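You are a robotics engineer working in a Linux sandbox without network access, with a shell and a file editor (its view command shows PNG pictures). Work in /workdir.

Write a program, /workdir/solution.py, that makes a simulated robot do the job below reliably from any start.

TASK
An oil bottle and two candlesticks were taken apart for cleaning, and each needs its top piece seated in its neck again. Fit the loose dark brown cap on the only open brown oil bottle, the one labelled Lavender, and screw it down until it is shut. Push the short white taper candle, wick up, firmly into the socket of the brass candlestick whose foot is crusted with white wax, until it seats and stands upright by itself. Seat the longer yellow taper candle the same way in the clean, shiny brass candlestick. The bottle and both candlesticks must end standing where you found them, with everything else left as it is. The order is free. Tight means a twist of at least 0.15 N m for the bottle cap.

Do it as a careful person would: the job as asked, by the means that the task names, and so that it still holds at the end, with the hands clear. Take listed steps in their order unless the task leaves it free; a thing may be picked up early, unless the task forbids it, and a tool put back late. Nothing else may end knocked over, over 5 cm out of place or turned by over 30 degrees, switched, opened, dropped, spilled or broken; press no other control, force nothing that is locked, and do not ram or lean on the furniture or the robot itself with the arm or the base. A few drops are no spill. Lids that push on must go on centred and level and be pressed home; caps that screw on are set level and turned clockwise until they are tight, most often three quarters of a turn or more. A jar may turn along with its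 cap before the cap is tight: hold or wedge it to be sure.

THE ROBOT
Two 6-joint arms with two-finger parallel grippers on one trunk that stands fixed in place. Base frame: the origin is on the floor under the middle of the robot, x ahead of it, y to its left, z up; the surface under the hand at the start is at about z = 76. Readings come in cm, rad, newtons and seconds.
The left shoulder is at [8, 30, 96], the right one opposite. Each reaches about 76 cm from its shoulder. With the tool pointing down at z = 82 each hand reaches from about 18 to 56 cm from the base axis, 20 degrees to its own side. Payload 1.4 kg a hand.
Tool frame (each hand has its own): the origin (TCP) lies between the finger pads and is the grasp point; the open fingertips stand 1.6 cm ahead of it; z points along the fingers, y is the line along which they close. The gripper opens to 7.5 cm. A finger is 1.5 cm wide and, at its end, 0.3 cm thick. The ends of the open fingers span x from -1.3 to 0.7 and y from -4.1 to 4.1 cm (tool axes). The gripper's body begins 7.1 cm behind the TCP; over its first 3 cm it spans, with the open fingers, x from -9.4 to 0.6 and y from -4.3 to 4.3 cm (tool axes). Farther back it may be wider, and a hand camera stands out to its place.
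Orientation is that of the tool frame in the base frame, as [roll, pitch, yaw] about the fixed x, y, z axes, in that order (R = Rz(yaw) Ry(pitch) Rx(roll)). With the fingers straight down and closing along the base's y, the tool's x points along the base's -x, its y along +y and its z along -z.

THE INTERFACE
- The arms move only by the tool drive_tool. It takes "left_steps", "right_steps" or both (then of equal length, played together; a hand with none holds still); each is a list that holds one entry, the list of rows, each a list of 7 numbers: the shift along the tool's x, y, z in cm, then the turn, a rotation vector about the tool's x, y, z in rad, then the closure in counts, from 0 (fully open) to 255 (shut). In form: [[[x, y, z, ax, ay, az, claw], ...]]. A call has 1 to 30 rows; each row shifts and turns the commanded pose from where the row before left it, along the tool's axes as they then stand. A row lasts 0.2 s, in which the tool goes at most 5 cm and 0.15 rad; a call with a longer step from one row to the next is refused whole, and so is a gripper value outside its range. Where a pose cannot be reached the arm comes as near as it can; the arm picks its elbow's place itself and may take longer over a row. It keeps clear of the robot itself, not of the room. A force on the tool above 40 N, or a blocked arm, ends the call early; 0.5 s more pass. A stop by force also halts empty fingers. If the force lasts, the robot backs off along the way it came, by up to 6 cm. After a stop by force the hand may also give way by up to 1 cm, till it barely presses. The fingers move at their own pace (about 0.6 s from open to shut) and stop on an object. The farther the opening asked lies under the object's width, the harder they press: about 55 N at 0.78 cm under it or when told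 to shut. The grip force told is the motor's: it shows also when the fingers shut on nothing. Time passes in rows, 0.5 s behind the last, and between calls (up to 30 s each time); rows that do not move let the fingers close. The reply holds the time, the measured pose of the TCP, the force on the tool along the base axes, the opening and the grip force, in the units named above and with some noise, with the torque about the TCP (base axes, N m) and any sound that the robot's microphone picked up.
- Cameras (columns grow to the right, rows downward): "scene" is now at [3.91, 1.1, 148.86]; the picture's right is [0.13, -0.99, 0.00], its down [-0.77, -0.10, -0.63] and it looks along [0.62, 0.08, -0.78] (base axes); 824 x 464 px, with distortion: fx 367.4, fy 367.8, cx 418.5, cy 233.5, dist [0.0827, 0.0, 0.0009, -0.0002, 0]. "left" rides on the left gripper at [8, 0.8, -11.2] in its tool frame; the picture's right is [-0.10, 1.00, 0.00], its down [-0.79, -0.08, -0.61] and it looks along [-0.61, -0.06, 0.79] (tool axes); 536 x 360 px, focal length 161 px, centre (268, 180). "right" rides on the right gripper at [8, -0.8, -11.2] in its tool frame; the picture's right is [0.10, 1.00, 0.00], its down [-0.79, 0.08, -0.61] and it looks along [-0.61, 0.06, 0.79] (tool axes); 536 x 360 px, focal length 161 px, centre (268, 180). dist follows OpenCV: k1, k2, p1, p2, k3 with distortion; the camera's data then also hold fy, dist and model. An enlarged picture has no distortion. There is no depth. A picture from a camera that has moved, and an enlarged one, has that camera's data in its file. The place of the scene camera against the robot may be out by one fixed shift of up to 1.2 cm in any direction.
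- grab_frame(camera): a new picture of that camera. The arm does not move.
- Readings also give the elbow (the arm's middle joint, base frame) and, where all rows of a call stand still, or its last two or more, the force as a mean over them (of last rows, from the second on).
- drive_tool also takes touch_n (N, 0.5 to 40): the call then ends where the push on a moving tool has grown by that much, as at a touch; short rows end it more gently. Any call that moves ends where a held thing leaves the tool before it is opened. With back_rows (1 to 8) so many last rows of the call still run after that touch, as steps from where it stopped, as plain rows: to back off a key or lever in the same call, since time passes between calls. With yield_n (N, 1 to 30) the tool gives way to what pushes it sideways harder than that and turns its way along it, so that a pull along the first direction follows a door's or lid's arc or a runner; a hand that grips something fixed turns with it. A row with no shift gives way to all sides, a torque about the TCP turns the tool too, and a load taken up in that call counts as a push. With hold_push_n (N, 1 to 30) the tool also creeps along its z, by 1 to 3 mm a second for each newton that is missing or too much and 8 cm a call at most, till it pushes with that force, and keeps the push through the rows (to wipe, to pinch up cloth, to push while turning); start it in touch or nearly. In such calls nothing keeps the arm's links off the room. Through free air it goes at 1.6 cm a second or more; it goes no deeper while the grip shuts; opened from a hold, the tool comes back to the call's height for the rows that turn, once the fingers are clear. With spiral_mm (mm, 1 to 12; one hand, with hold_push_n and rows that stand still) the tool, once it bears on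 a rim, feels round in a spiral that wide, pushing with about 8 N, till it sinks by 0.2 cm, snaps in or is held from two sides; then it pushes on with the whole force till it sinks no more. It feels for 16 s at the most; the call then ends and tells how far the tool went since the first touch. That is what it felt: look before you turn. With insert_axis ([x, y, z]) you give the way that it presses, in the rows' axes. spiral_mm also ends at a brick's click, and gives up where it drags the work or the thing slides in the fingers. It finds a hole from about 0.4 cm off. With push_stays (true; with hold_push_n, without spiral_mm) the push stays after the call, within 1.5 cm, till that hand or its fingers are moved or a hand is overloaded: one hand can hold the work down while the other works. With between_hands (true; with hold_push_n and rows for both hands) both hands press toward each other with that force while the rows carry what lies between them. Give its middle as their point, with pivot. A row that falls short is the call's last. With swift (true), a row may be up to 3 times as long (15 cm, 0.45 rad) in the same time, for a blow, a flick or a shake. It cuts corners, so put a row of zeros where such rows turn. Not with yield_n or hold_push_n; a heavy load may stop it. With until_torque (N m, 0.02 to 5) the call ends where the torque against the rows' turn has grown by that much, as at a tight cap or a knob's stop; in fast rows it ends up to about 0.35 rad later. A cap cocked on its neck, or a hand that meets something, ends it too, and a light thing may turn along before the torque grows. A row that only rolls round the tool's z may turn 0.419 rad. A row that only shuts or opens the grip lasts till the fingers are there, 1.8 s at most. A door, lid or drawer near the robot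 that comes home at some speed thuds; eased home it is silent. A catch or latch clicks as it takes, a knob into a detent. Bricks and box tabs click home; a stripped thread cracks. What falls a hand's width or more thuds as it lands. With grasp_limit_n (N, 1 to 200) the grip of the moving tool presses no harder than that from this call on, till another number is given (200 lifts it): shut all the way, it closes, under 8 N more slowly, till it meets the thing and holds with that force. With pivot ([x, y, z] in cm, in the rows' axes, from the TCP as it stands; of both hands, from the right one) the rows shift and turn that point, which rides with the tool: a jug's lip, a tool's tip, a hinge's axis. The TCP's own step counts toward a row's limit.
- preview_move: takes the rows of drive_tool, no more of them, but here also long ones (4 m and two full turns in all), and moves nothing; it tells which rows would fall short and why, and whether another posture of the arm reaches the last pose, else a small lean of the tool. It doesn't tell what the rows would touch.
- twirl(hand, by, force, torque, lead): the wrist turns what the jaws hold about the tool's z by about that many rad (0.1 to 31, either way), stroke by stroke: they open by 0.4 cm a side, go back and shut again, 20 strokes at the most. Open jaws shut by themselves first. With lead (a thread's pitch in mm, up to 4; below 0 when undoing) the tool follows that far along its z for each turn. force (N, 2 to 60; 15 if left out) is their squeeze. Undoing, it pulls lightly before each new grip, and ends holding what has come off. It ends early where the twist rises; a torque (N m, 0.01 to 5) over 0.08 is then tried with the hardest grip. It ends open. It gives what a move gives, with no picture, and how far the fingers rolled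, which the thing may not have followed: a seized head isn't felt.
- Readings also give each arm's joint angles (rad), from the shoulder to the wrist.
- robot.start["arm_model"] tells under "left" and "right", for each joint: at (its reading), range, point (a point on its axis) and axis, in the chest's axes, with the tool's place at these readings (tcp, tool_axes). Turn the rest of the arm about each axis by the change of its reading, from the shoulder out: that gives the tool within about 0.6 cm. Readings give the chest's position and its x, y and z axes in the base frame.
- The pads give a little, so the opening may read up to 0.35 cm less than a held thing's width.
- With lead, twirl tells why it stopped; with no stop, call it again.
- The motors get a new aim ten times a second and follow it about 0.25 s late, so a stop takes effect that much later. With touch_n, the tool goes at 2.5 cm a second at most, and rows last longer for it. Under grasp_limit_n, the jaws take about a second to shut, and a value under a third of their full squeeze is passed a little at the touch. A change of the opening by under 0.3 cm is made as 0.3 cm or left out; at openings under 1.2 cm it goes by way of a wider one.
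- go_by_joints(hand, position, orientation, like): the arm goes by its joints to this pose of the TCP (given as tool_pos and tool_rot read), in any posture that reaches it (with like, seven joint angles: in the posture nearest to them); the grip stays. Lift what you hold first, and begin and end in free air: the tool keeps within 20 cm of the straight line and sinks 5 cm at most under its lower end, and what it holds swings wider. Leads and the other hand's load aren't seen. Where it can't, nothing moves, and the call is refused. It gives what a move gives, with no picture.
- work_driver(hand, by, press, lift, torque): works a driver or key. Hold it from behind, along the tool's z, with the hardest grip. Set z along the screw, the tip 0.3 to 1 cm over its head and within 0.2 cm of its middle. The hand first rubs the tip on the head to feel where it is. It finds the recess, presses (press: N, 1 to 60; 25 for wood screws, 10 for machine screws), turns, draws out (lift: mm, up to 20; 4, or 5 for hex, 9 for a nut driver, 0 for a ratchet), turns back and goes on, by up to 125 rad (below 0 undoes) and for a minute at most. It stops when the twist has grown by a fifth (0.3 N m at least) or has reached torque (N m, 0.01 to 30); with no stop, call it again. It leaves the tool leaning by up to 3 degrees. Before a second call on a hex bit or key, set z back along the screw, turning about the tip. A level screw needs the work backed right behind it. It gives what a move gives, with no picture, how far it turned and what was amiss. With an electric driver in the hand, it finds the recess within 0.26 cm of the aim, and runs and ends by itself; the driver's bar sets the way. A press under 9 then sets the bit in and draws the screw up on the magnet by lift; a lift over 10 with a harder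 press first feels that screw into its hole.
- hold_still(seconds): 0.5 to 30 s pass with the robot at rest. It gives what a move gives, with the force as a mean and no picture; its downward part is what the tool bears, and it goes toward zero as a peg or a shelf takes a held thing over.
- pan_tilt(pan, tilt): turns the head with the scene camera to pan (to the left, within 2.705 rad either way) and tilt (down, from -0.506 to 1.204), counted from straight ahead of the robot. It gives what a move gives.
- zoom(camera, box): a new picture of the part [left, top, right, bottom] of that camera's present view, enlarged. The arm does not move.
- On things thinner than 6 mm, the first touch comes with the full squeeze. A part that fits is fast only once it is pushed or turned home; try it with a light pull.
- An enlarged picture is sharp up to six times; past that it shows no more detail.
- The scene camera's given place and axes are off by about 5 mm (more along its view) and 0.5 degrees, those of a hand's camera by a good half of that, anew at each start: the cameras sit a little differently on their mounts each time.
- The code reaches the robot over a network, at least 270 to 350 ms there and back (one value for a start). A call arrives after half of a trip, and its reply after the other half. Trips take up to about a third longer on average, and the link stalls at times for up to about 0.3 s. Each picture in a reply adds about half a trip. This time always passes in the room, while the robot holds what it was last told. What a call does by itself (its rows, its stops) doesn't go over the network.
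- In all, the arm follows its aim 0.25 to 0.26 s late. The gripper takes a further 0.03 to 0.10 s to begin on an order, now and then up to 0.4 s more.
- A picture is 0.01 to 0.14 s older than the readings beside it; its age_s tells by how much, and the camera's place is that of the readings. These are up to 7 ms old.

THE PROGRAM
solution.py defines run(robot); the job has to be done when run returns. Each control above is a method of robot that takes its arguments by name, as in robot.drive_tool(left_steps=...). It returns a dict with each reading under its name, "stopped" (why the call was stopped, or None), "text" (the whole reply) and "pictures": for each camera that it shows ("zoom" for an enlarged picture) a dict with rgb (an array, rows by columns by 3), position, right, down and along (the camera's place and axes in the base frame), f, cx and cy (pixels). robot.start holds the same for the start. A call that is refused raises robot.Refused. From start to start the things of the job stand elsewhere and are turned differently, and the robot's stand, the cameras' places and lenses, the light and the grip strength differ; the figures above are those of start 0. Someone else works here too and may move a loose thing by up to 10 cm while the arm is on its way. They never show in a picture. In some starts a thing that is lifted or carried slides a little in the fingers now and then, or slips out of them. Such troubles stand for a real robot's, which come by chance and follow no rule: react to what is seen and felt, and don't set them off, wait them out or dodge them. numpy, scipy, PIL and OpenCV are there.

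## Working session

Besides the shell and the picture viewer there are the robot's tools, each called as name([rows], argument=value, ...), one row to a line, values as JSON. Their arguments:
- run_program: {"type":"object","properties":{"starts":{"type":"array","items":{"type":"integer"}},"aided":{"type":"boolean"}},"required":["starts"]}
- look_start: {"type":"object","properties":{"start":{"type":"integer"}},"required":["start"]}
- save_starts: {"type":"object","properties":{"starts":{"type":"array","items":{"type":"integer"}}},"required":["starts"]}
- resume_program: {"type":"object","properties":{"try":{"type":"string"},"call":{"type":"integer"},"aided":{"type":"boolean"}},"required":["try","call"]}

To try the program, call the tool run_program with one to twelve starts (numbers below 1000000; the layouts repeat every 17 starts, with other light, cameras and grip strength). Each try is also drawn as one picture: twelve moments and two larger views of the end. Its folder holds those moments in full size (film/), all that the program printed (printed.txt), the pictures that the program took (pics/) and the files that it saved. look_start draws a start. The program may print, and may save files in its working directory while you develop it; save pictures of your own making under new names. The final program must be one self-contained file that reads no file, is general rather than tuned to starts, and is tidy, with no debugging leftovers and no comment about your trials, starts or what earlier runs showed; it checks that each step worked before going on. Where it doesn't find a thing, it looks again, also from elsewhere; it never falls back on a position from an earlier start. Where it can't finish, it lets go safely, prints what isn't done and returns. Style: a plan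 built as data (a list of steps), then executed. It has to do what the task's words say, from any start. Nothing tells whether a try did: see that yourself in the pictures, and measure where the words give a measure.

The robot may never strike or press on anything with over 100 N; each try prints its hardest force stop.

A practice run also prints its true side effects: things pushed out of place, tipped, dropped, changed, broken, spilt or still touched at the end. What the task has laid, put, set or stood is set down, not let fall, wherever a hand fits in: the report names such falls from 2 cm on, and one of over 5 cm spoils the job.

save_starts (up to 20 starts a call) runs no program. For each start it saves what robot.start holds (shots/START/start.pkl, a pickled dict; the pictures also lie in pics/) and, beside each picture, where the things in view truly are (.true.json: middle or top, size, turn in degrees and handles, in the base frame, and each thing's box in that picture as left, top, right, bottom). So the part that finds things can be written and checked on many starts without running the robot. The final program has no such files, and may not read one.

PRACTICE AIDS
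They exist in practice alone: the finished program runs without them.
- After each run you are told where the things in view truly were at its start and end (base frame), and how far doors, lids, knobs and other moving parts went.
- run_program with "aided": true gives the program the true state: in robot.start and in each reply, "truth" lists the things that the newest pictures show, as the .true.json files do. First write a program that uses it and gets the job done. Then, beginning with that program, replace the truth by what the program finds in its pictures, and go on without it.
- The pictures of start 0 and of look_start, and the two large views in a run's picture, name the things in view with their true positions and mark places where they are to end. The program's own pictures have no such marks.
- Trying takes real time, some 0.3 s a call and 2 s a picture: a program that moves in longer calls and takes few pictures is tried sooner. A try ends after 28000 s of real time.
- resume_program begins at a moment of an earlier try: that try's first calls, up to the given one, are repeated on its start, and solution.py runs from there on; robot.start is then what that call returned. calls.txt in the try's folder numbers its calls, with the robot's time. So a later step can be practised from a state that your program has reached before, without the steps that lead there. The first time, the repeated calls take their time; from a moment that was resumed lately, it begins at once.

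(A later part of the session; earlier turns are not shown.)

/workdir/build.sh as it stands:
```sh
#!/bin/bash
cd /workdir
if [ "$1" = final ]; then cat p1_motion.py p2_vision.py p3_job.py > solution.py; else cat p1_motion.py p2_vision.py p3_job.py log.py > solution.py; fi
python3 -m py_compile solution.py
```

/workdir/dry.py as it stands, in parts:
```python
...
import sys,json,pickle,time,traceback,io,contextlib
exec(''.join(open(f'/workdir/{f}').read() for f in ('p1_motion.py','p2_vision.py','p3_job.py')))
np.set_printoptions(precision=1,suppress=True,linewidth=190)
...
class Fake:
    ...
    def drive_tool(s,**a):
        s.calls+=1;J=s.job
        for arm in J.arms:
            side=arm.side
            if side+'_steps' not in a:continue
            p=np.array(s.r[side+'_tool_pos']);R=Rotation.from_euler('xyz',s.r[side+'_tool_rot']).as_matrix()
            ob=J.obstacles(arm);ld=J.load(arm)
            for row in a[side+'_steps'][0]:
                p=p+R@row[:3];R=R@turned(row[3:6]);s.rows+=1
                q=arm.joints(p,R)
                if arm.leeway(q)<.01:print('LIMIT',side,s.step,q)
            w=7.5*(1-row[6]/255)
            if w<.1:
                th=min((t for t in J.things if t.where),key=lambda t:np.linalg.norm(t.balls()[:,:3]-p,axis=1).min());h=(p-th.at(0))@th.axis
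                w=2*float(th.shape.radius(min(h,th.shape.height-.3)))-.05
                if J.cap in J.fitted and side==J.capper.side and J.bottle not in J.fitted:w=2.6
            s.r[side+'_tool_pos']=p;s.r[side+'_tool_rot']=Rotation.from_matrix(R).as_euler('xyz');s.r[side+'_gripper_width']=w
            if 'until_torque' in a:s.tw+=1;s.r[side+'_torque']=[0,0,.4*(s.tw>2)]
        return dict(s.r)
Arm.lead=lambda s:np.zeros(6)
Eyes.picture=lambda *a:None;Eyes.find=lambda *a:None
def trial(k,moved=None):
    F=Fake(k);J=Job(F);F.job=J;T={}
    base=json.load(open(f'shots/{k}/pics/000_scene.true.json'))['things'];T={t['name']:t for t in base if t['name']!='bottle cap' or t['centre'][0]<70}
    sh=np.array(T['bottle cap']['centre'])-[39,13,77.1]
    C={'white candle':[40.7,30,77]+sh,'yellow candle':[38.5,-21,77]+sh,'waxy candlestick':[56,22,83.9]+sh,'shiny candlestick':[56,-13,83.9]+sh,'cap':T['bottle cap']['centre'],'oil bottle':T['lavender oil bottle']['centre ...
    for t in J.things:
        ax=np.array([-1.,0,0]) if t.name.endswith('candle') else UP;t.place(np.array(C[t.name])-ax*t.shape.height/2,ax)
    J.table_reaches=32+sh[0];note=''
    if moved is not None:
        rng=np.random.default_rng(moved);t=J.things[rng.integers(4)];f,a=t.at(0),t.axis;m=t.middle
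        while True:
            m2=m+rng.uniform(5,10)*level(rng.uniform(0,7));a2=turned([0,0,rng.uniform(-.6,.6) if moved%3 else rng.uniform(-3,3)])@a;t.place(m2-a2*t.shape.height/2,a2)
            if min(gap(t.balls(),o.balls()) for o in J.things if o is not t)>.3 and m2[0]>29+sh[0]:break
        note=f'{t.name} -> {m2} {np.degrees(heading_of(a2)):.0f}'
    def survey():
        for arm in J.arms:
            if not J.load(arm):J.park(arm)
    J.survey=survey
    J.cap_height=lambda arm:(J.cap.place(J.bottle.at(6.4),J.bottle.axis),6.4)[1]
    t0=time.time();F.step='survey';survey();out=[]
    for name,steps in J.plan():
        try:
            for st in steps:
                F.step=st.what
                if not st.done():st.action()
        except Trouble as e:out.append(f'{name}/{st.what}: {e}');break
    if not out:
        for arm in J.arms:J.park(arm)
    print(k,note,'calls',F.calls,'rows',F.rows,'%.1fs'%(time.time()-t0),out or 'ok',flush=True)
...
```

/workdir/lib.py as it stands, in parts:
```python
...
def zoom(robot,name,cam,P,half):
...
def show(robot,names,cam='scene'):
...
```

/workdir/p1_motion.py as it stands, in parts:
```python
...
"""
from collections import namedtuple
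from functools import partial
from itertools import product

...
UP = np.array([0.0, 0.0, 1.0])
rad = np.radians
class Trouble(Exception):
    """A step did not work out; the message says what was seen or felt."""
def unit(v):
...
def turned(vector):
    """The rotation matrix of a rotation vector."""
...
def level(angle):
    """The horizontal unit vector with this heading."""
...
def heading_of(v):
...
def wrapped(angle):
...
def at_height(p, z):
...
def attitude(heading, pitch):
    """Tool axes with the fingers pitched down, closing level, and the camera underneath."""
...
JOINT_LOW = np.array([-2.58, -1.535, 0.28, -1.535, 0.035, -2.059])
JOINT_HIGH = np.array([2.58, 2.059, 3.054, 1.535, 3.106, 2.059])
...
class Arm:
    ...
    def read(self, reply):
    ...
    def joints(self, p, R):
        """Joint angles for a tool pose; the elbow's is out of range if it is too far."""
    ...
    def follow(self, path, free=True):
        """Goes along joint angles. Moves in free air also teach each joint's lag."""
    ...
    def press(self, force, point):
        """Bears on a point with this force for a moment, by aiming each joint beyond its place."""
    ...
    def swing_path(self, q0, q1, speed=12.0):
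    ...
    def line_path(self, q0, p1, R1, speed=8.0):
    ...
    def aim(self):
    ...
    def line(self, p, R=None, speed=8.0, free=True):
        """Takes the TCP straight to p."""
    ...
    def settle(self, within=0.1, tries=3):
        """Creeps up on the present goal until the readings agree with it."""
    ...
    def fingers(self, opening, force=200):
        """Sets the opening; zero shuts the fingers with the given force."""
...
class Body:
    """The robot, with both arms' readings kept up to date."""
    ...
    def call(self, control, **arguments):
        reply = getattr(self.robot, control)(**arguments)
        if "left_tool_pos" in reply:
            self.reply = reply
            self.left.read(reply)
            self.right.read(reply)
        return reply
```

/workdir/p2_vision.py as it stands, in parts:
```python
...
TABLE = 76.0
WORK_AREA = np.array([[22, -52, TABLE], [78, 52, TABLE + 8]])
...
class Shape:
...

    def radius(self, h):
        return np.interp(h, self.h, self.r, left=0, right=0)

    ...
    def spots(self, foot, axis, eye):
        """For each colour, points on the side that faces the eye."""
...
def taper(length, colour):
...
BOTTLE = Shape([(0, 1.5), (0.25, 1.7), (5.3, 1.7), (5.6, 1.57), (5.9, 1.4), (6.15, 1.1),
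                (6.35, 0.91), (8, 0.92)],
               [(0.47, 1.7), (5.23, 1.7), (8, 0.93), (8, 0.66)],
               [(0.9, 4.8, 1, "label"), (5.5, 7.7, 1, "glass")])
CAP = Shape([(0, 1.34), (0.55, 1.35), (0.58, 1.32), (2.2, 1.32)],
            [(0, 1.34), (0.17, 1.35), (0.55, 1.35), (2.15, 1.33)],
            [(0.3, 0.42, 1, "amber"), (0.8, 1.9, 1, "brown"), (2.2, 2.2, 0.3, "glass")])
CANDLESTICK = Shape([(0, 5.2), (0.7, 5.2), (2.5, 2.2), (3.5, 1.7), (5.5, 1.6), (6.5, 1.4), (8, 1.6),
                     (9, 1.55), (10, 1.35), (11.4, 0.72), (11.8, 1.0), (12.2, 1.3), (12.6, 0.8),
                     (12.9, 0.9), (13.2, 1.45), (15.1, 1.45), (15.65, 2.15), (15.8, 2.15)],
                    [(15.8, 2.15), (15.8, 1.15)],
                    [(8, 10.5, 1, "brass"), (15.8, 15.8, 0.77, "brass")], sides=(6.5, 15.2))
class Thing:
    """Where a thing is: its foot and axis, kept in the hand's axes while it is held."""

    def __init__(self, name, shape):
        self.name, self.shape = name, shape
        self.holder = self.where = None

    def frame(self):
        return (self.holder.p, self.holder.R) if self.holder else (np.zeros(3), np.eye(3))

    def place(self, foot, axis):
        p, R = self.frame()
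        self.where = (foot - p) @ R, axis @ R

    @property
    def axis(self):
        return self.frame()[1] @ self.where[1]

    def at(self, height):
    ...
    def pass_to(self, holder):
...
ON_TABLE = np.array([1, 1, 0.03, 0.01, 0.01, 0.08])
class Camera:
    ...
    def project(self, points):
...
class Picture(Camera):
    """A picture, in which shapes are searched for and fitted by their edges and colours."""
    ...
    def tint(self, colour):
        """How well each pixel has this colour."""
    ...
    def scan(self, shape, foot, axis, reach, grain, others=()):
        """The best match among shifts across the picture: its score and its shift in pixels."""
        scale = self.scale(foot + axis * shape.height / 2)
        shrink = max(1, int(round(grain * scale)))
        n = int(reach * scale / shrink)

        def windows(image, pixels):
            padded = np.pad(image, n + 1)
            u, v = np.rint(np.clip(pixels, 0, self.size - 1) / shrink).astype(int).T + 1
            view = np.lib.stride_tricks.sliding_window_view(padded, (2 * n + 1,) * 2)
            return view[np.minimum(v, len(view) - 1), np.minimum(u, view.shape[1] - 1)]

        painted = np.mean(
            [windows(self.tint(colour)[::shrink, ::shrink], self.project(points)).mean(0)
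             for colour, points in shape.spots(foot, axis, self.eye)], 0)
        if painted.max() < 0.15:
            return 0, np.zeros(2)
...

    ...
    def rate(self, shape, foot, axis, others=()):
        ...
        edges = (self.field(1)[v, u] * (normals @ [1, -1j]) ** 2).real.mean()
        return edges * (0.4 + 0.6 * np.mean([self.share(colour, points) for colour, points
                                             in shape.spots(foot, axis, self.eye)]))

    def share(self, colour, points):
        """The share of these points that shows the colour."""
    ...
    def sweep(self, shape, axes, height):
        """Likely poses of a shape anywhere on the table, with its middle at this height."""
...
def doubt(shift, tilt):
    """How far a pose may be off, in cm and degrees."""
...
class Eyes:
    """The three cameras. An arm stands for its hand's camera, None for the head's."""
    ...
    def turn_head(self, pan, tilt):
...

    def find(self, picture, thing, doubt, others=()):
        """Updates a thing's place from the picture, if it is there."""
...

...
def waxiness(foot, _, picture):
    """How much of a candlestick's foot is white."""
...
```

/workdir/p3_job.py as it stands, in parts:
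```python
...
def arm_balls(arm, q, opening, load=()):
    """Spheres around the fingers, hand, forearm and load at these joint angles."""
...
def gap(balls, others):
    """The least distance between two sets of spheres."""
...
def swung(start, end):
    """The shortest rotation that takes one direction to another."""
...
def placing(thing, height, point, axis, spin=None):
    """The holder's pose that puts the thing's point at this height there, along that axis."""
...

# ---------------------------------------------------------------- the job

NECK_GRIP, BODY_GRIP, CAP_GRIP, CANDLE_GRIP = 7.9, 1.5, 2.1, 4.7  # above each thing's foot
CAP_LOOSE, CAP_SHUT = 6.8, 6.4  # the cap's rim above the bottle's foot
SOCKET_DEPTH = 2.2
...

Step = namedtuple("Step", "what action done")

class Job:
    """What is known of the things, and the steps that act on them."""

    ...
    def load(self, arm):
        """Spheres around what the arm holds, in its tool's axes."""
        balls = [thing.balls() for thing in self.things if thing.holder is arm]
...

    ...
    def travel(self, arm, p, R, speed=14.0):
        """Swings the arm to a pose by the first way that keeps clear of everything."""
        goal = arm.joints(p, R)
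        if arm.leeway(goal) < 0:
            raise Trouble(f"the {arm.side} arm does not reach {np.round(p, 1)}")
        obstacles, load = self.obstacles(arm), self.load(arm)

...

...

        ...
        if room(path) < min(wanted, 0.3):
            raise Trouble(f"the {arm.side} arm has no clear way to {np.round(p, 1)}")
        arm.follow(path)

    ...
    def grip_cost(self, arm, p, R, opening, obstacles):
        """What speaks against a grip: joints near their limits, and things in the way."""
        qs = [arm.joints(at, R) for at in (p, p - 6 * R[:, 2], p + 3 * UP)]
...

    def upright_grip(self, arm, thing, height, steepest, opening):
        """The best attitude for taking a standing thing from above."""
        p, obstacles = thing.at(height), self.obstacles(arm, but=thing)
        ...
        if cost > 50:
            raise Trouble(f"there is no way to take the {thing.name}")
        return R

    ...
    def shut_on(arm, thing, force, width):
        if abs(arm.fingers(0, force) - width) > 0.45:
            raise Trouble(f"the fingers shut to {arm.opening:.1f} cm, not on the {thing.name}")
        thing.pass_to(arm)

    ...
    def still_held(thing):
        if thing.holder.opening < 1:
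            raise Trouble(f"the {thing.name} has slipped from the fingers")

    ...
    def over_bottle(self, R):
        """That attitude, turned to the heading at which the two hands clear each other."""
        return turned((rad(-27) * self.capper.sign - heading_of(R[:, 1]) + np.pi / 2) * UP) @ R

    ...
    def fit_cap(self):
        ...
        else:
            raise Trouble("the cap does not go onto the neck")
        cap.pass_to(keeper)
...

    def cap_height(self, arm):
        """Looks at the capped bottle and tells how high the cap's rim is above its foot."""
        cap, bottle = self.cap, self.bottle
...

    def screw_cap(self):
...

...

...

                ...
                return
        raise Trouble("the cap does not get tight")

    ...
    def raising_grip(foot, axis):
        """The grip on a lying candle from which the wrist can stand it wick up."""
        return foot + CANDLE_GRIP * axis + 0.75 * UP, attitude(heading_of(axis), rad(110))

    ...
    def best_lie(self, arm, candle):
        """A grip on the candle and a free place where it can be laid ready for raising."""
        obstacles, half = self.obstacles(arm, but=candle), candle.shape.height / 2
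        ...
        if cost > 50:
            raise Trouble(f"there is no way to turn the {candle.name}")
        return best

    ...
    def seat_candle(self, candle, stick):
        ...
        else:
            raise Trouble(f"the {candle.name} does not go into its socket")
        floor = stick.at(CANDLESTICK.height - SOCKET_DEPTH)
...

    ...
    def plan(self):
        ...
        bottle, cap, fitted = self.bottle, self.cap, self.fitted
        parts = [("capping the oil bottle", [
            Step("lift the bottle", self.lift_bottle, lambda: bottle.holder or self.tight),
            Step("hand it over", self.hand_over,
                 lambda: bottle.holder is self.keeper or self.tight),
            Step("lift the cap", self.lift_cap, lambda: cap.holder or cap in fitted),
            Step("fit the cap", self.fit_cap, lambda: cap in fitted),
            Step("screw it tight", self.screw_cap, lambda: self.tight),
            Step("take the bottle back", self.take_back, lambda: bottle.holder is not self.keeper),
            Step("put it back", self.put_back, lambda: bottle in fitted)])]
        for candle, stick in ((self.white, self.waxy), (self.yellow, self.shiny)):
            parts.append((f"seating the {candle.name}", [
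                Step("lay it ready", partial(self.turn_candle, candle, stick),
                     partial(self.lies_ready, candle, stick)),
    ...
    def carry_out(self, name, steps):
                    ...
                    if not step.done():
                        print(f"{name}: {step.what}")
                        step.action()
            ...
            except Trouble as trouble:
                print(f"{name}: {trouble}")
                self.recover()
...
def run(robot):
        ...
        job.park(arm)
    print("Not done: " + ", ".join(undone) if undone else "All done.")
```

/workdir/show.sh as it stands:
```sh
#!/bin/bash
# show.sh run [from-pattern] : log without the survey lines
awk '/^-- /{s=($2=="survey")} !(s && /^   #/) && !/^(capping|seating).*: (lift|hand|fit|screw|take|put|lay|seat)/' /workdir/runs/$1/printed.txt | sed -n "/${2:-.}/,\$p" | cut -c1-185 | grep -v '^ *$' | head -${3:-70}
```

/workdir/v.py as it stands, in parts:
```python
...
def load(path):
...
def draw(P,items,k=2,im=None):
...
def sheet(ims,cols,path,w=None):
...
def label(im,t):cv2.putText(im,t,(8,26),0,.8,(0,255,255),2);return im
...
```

View /workdir/start0/pics/000_scene.png

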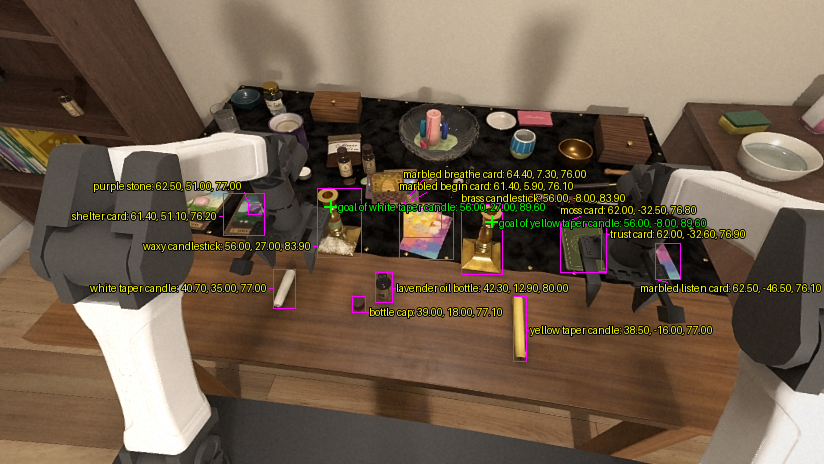

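```bash
cd /workdir && cat >> v.py <<'EOF'
import pickle
SH={'oil bottle':BOTTLE,'cap':CAP,'white candle':taper(8.5,'white'),'yellow candle':taper(13,'yellow'),'waxy candlestick':CANDLESTICK,'shiny candlestick':CANDLESTICK}
def recs(run):
    R=pickle.load(open(f'/workdir/runs/{run}/recs.pkl','rb'))
    J=[(p,json.load(open(p))) for p in sorted(glob.glob(f'/workdir/runs/{run}/pics/*zoom.json'))]
    for r in R:
        r['path']=min(J,key=lambda j:np.abs(np.array(j[1]['position'])-r['eye']).sum()+abs(j[1]['f']-r['f'])+np.abs(np.array(j[1]['along'])-r.get('along',j[1]['along'])).sum())[0].replace('.json','.png')
    return R
def showrecs(run,ns,out,cols=3,w=536):
    R=recs(run);ims=[]
    for n in ns:
        rs=[r for r in R if r['n']==n]
        if not rs:continue
        P=load(rs[0]['path']);im=draw(P,[(SH[r['name']],r['out'][1],r['out'][2],(0,255,0)) for r in rs])
        ims.append(label(im,f"#{n} "+' '.join('%.2f'%r['out'][0] for r in rs)))
    sheet(ims,cols,out,w)
EOF
python3 -c "
from v import *
showrecs('022_start7',[24,26,44,46,57,225,231],'view/a.png',3,600)
R=recs('022_start7');print([(r['n'],r['name']) for r in R if r['step']=='seat_candle'])
"; cat e.py | head -60
```

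```text
[(225, 'white candle'), (225, 'waxy candlestick'), (227, 'white candle'), (227, 'waxy candlestick'), (229, 'white candle'), (229, 'waxy candlestick'), (231, 'white candle'), (231, 'waxy candlestick'), (268, 'yellow candle'), (294, 'yellow candle'), (320, 'yellow candle'), (346, 'yellow candle')]
def run(robot):
    B=Body(Counting(robot));C,H=B.left,B.right;N=[BOTN,CAPN];restore(B,'/workdir/runs/018_start10/mark_over.pkl')
    B.call('grab_frame',camera='scene')
    rel=lambda:ctr(B,CAPN)-ctr(B,BOTN)
    rep2=lambda t:print(t,'C',C.p,'H',H.p,'rel',rel(),tr(B,N),extra(B.reply) or '')
    rng=np.random.default_rng(1);R0=C.aim()[1]
    def again(off):
        C.line(C.aim()[0]+[0,0,6.-rel()[2]],R0,free=False);H.settle();C.line(C.p+np.r_[off,5.9]-rel(),R0);C.settle()
    for k in range(8):
        off=[.1,.2,.3,.25][k%4]*level(rng.uniform(0,7))[:2]
        again(off);z0=H.p[2];print('\noff',off,rel())
        err=rel()-np.r_[off,5.1]            # what vision would report
        mouth=C.p-[0,0,2.1];arm=C.R.T@(mouth-C.p);rim=mouth-err
        a=-level(rad(-30));th=rad(14)
        def pose(side,up,t):
            R=turned(t*np.cross(UP,a))@R0
            return C.joints(rim+side*a+up*UP-R@arm,R)
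        def go(keys,n):
            path=[]
            for (k0,k1),m in zip(zip(keys,keys[1:]),n):
                path+=[pose(*(np.array(k0)+(np.array(k1)-k0)*s)) for s in np.arange(1,m+1)/m]
            C.follow(path,free=False)
        go([(0,.8,0),(.5,.8,th),(.5,-.3,th)],[4,4]);rep2('down')
        go([(.5,-.3,th),(-.7,-.4,th)],[5]);rep2('slid')
        go([(-.7,-.4,th),(-.7,-.8,-.05)],[7]);rep2('straight')
        go([(-.7,-.8,-.05),(0,-1.,0),(0,-1.5,0)],[3,3]);rep2('in');print('   sunk',z0-H.p[2])
    print(' '*2000)
```

View /workdir/view/a.png

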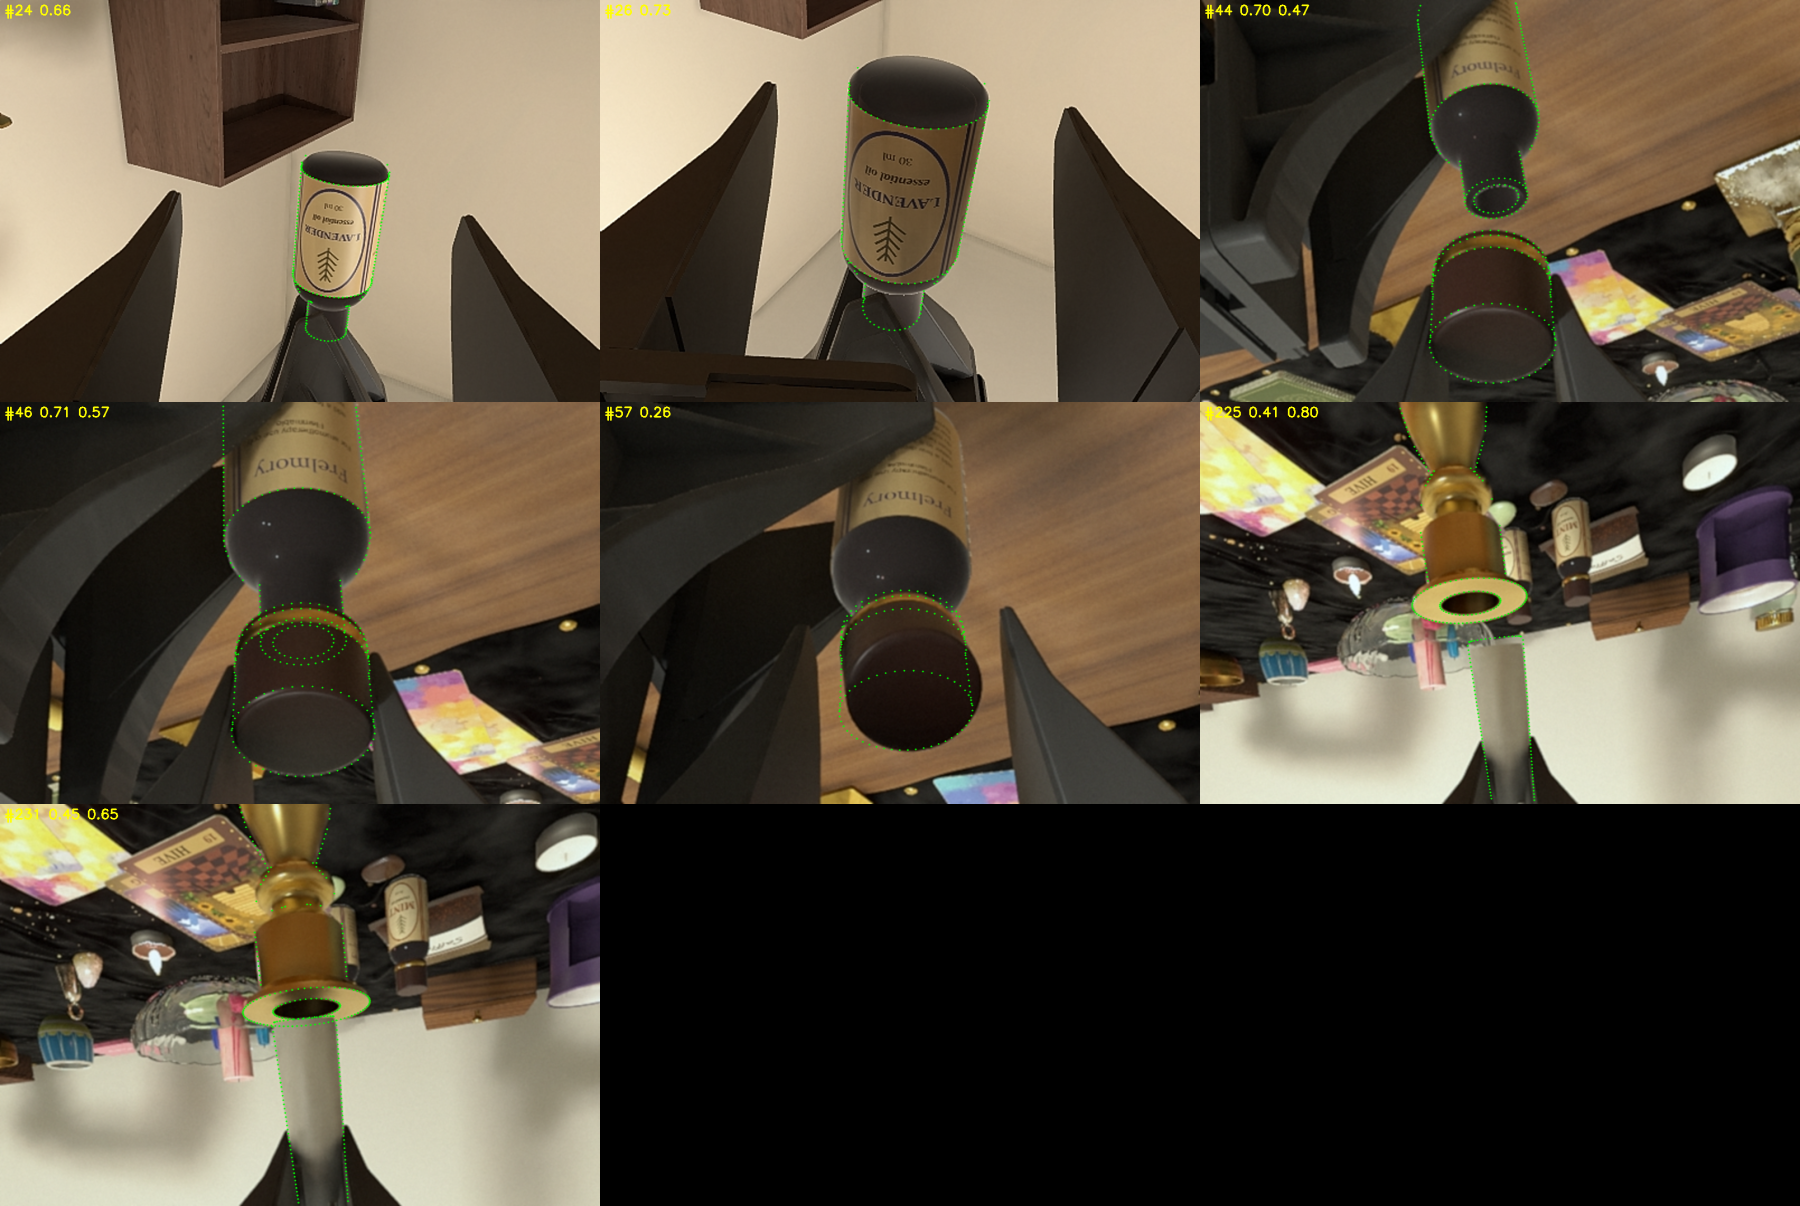

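```bash
cd /workdir && python3 -c "
from v import *
ims=[]
for run in ('022_start0','022_start7'):
    R=[r for r in recs(run) if r['name'].endswith('stick') and r['step']=='survey'][:2]
    for r in R:
        P=load(r['path']);s,f,a=r['out'];im=draw(P,[(CANDLESTICK,f,a,(0,255,0))])
        for p in [f + 1.3 * UP + rr * level(angle) for rr in (2.8, 3.6) for angle in np.linspace(0, 2 * np.pi, 40)]:
            cv2.circle(im,tuple((P.project(p)*2).astype(int).tolist()),3,(255,0,0),-1)
        ims.append(label(im[:,450:-450].copy(),'%.2f w %.2f'%(s,waxiness(f,a,P))))
sheet(ims,4,'view/a.png',450)
showrecs('022_start7',[257,259,261,263,265,268,294],'view/b.png',3,500)
print([(r['n'],r['name'],r['step']) for r in recs('022_start7') if r['n']>240 and r['n']<270 and r['step']!='survey'])
"; ./show.sh 022_start7 'turn_candle call 2[3-9]' 18
```

```text
[(247, 'yellow candle', 'turn_candle'), (249, 'yellow candle', 'turn_candle'), (260, 'yellow candle', 'lift_candle'), (262, 'yellow candle', 'lift_candle'), (268, 'yellow candle', 'seat_candle')]
-- turn_candle call 244 t 488.8
   ! 245 None ['heard: crash']
   #247 yellow candle 0.91 mid [ 48.6  -20.41  77.17] moved [-0.17  0.09  0.12] lean [-177.56   -2.78] turned 3.6 | true [48.5, -21.0, 77.0] y-90 t91
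   #249 yellow candle 0.86 mid [ 48.31 -20.26  77.01] moved [-0.29  0.16 -0.17] lean [-177.57   -3.57] turned 0.8 | true [48.5, -21.0, 77.0] y-90 t91
   grip right [ 48.33 -20.29  77.74] 1.82
   contact right [ 49.43 -20.33  78.31] off [0.16 0.18 0.67] other [26.65 54.59 98.28] [36.6, 16.4, 92.9] y-94 t25 [762.3, -2098.0, -5998.8] y-137 t72
-- lift_candle call 256 t 523.4
   #260 yellow candle 0.78 mid [ 49.36 -20.74  77.12] moved [-0.04 -0.39 -0.46] lean [-84.98  -1.33] turned 1.9 | true [49.0, -20.9, 77.0] y3 t91
   #262 yellow candle 0.52 mid [ 49.05 -20.27  77.07] moved [-0.31  0.47 -0.04] lean [-84.8   -0.24] turned 1.1 | true [49.0, -20.9, 77.0] y3 t91
   grip right [ 49.03 -18.47  77.81] 1.86
-- seat_candle call 265 t 543.4
   #268 yellow candle 0.31 mid [ 66.95 -12.11 100.53] moved [-0.15  0.37  0.04] lean [11.87  3.53] turned 0.2 | true [67.5, -12.7, 99.2] y115 t15
seating the yellow candle: the yellow candle is not seen where it was
-- recover call 268 t 552.5
-- survey call 268 t 552.5
-- seat_candle call 291 t 567.7
   #294 yellow candle 0.34 mid [ 67.06 -11.91 100.51] moved [-0.2   0.35  0.02] lean [11.27  2.56] turned 0.7 | true [67.7, -12.6, 99.2] y115 t15
seating the yellow candle: the yellow candle is not seen where it was
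```

View /workdir/view/a.png

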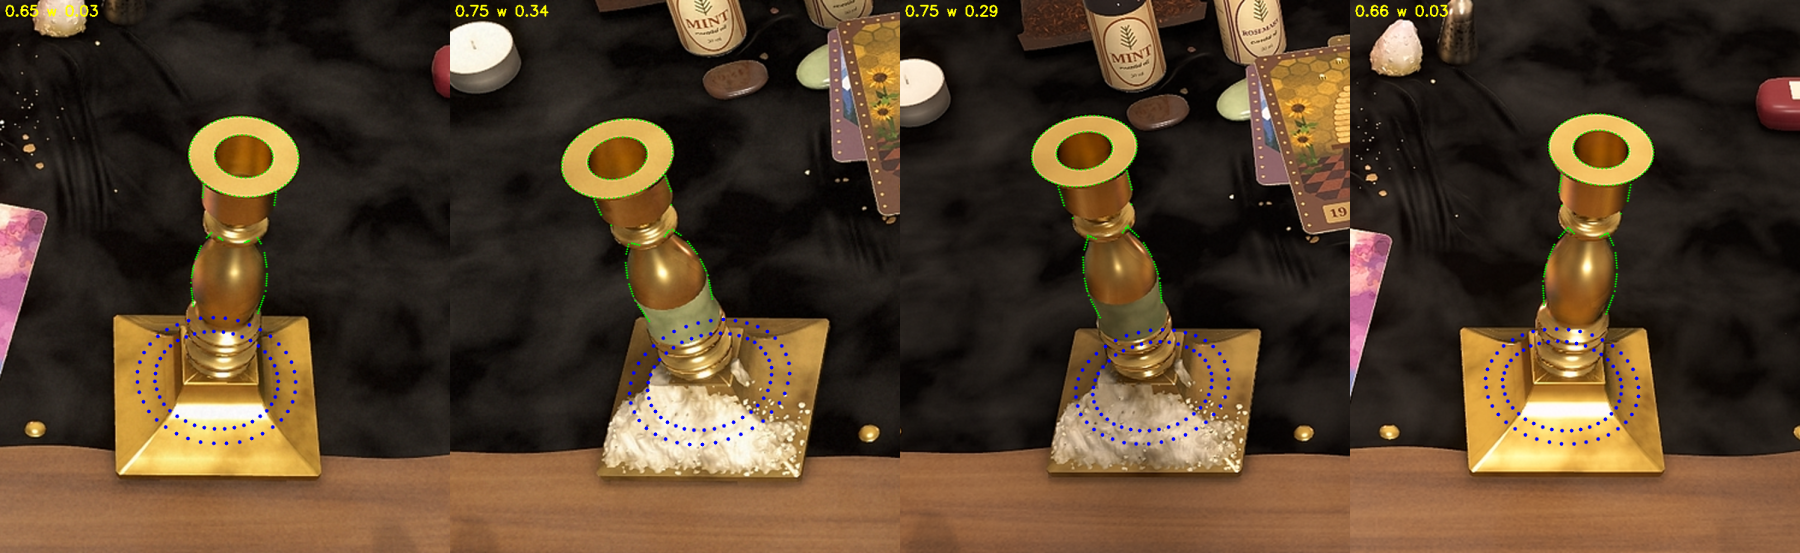

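View /workdir/view/b.png

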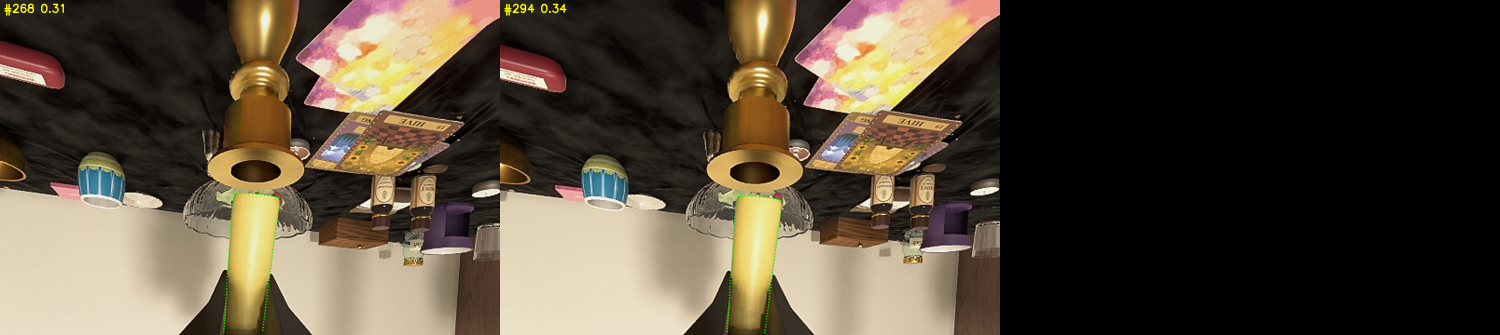

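```bash
cd /workdir && mkdir -p old && cp p1_motion.py p2_vision.py p3_job.py log.py old/ && python3 - <<'EOF'
import re
s=open('p1_motion.py').read()
s=s.replace('''        reply = getattr(self.robot, control)(**arguments)
''','''        try:
            reply = getattr(self.robot, control)(**arguments)
        except self.robot.Refused as refusal:
            raise Trouble(f"the robot refused {control}: {refusal}") from None
''')
s=s.replace('''from collections import namedtuple
''','''from collections import namedtuple
from copy import copy
''')
open('p1_motion.py','w').write(s)

s=open('p2_vision.py').read()
s=s.replace('''    def radius(self, h):
''','''    def part(self, low, high, painted=True):
        """The same solid, of which only what lies between two heights is looked for."""
        part = copy(self)
        part.sides = max(low, self.sides[0]), min(high, self.sides[1])
        part.rings = [ring for ring in self.rings if low <= ring[0] <= high]
        part.paint = [(max(a, low), min(b, high), *rest) for a, b, *rest in self.paint
                      if painted and a <= high and b >= low]
        return part

    def radius(self, h):
''')
s=s.replace('''        painted = np.mean(
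            [windows(self.tint(colour)[::shrink, ::shrink], self.project(points)).mean(0)
             for colour, points in shape.spots(foot, axis, self.eye)], 0)
''','''        painted = np.mean(
            [windows(self.tint(colour)[::shrink, ::shrink], self.project(points)).mean(0)
             for colour, points in shape.spots(foot, axis, self.eye)] or [1], 0)
''')
s=s.replace('''        return edges * (0.4 + 0.6 * np.mean([self.share(colour, points) for colour, points
                                             in shape.spots(foot, axis, self.eye)]))
''','''        return edges * (0.4 + 0.6 * np.mean([self.share(colour, points) for colour, points
                                             in shape.spots(foot, axis, self.eye)] or [1]))
''')
s=s.replace('''    """Where a thing is: its foot and axis, kept in the hand's axes while it is held."""

    def __init__(self, name, shape):
        self.name, self.shape = name, shape
        self.holder = self.where = None
''','''    """Where a thing is: its foot and axis, kept in the hand's axes while it is held.

    home: its foot and axis where it was last lifted, with the hand's attitude there.
    """

    def __init__(self, name, shape):
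        self.name, self.shape = name, shape
        self.holder = self.where = self.home = None
''')
i=s.index('    def find(self, picture, thing')
s=s[:i]+'''    def find(self, picture, thing, doubt, others=(), part=None):
        """Updates a thing's place from the picture, if it is there."""
        score, foot, axis = picture.locate(part or thing.shape, thing.at(0), thing.axis, doubt,
                                           others)
        if score < self.SURE:
            raise Trouble(f"the {thing.name} is not seen where it was")
        thing.place(foot, axis)

    def look(self, arm, thing, doubt, others=()):
        ends = [thing.at(0), thing.at(thing.shape.height)]
        picture = self.picture(arm, ends, thing.shape.r.max() + 2 * doubt[0])
        self.find(picture, thing, doubt, others)

    def overview(self, arm):
        (x0, y0, z0), (x1, y1, z1) = WORK_AREA
        return self.picture(arm, [(x0, y0, z0), (x0, y1, z0), (x1, y0, z1), (x1, y1, z1)], 0)

    def search(self, arm, overview, shape, lying, count=1):
        """Foot, axis and picture for what a close look bears out of the overview's hints."""
        if lying:
            axes, height = [level(angle) for angle in np.arange(18) * np.pi / 18], shape.r.max()
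        else:
            axes, height = [UP], shape.height / 2
        found = []
        for _, foot, axis in overview.sweep(shape, axes, TABLE + height)[:count + 3]:
            top = foot + shape.height * axis
            picture = self.picture(arm, [foot, top], shape.r.max() + 1.5)
            poses = [(foot, axis), (top, -axis)][:1 + lying]
            score, foot, axis = max((picture.locate(shape, *pose, ON_TABLE) for pose in poses),
                                    key=lambda fitted: fitted[0])
            if score > self.SURE + 0.08:
                found.append((foot, axis, picture))
            if len(found) == count:
                break
        return found


def is_waxy(foot, _, picture):
    """Whether much of a candlestick's foot is white."""
    return picture.share("white", np.array([foot + 1.3 * UP + r * level(angle) for r in (2.8, 3.6)
                                            for angle in np.linspace(0, 2 * np.pi, 40)])) > 0.13
'''
open('p2_vision.py','w').write(s)

s=open('p3_job.py').read()
head=s[:s.index('# ---------------------------------------------------------------- the job')]
open('p3_head.txt','w').write(head)
EOF
cat p3_head.txt > p3_job.py; rm p3_head.txt; cat >> p3_job.py <<'EOF'
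# ---------------------------------------------------------------- the job

NECK_GRIP, BODY_GRIP, CAP_GRIP, CANDLE_GRIP = 7.9, 1.5, 2.1, 4.7  # above each thing's foot
CAP_LOOSE, CAP_SHUT = 6.8, 6.4  # the cap's rim above the bottle's foot
BOTTLE_TOP = BOTTLE.part(3.5, 8)
SOCKET_FLOOR = CANDLESTICK.height - 2.2
TIGHT = 0.3  # N m
RETRIES = 5

Step = namedtuple("Step", "what action done")
Part = namedtuple("Part", "name steps retreat")


class Job:
    """What is known of the things, and the steps that act on them."""

    def __init__(self, robot):
        self.body = Body(robot)
        self.eyes = Eyes(self.body)
        self.arms = self.body.left, self.body.right
        self.bottle, self.cap = Thing("oil bottle", BOTTLE), Thing("cap", CAP)
        self.white = Thing("white candle", taper(8.5, "white"))
        self.yellow = Thing("yellow candle", taper(13, "yellow"))
        self.waxy = Thing("waxy candlestick", CANDLESTICK)
        self.shiny = Thing("shiny candlestick", CANDLESTICK)
        self.things = [self.bottle, self.cap, self.white, self.yellow, self.waxy, self.shiny]
        self.unsure, self.fitted, self.checked = set(self.things), set(), set()
        self.capper = self.keeper = self.keeping = None
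        self.table_reaches = np.inf
        self.tight = False

    # ------------------------------------------------------------ moving about

    def other(self, arm):
        return self.arms[arm is self.arms[0]]

    def held(self, arm):
        return [thing for thing in self.things if thing.holder is arm]

    def load(self, arm):
        """Spheres around what the arm holds, in its tool's axes."""
        balls = [thing.balls() for thing in self.held(arm)]
        return [np.c_[(b[:, :3] - arm.p) @ arm.R, b[:, 3]] for b in balls]

    def obstacles(self, arm, but=None):
        other = self.other(arm)
        return np.vstack([arm_balls(other, other.q, other.opening)]
                         + [thing.balls() for thing in self.things
                            if thing.where and thing.holder is not arm and thing is not but])

    @staticmethod
    def room(arm, q, obstacles, opening, load=()):
        balls = arm_balls(arm, q, opening, load)
        bulky = balls[balls[:, 3] > 0.6]
        return min(gap(balls, obstacles), (bulky[:, 2] - bulky[:, 3]).min() - TABLE + 0.5)

    def travel(self, arm, p, R, speed=14.0):
        """Swings the arm to a pose by the first way that keeps clear of everything."""
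        goal = arm.joints(p, R)
        if arm.leeway(goal) < 0:
            raise Trouble(f"the {arm.side} arm does not reach {np.round(p, 1)}")
        obstacles, load = self.obstacles(arm), self.load(arm)

        def room(path):
            return min(self.room(arm, q, obstacles, arm.opening, load) for q in path)

        def aside(p, R, up, back):
            q = arm.joints(p + up * UP - back * unit(at_height(p - arm.base, 0)), R)
            return np.clip(q, JOINT_LOW + 0.1, JOINT_HIGH - 0.1)

        ways = [[]]
        for up, back in ((4, 0), (3, 7), (9, 0), (9, 9), (16, 4), (16, 14)):
            first, last = aside(arm.p, arm.R, up, back), aside(p, R, up, back)
            ways += [[first], [last], [first, last]]
        wanted, paths = min(2.5, room([arm.q, goal])) - 0.3, []
        for way in ways:
            stops = [arm.q, *way, goal]
            paths.append([q for a, b in zip(stops, stops[1:]) for q in arm.swing_path(a, b, speed)])
            if room(paths[-1]) >= wanted:
                break
        path = max(paths, key=room)
        if room(path) < min(wanted, 0.3):
            raise Trouble(f"the {arm.side} arm has no clear way to {np.round(p, 1)}")
        arm.follow(path)

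    @staticmethod
    def parking(arm):
        heading = rad(50) * arm.sign
        return at_height(arm.base + 32 * level(heading), TABLE + 22), attitude(heading, rad(70))

    def park(self, *arms):
        """Takes empty hands out to their sides, out of the head's view of the things."""
        for arm in arms:
            p, R = self.parking(arm)
            if not self.held(arm) and np.linalg.norm(arm.p - p) > 3:
                self.travel(arm, p, R, 20)

    # ------------------------------------------------------------ taking and leaving

    def grip_cost(self, arm, p, R, opening, obstacles):
        """What speaks against a grip: joints near their limits, and things in the way."""
        qs = [arm.joints(at, R) for at in (p, p - 6 * R[:, 2], p + 3 * UP)]
        leeway = min(map(arm.leeway, qs))
        if leeway < 0.1:
            return np.inf
        room = min(self.room(arm, q, obstacles, opening) for q in qs)
        return 20 * max(0, 0.25 - leeway) + 5 * max(0, 1.5 - room) + (50 if room < 0 else 0)

    def upright_grip(self, arm, thing, height, steepest, opening):
        """The best attitude for taking a standing thing from above."""
        p, obstacles = thing.at(height), self.obstacles(arm, but=thing)
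        options = [((steepest - pitch) / 10 + abs(turn) / 15,
                    attitude(heading_of(p - arm.base) + rad(turn), rad(pitch)))
                   for pitch in range(steepest, 29, -5) for turn in (0, -15, 15, -30, 30, -50, 50)]
        cost, R = min(((cost + self.grip_cost(arm, p, R, opening, obstacles), R)
                       for cost, R in options), key=lambda option: option[0])
        if cost > 50:
            raise Trouble(f"there is no way to take the {thing.name}")
        return R

    def close_in(self, arm, thing, grip, opening, standoff=6.0, astray=1.3):
        """Brings the open fingers around a thing by sight; grip() gives the pose for its place."""
        arm.fingers(opening)
        p, R = grip()
        self.travel(arm, p - standoff * R[:, 2], R)
        self.eyes.look(arm, thing, doubt(astray, 4))
        p, R = grip()
        arm.follow(arm.line_path(arm.q, p - 0.6 * standoff * R[:, 2], R)
                   + arm.line_path(arm.joints(p - 0.6 * standoff * R[:, 2], R), p, R, 5))
        self.eyes.look(arm, thing, doubt(0.4, 3))
        p, R = grip()
        if np.linalg.norm(p - arm.p) > 0.15:
            arm.line(p, R, speed=3)

    @staticmethod
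    def shut_on(arm, thing, force, width):
        if abs(arm.fingers(0, force) - width) > 0.45:
            raise Trouble(f"the fingers shut to {arm.opening:.1f} cm, not on the {thing.name}")

    def pick_up(self, arm, thing, grip, opening, force, width):
        self.close_in(arm, thing, grip, opening)
        self.shut_on(arm, thing, force, width)
        thing.home = thing.at(0), thing.axis, arm.R
        thing.pass_to(arm)
        arm.line(arm.p + 3 * UP, speed=5)
        self.still_held(thing)

    @staticmethod
    def still_held(thing):
        if thing.holder.opening < 1:
            raise Trouble(f"the {thing.name} has slipped from the fingers")

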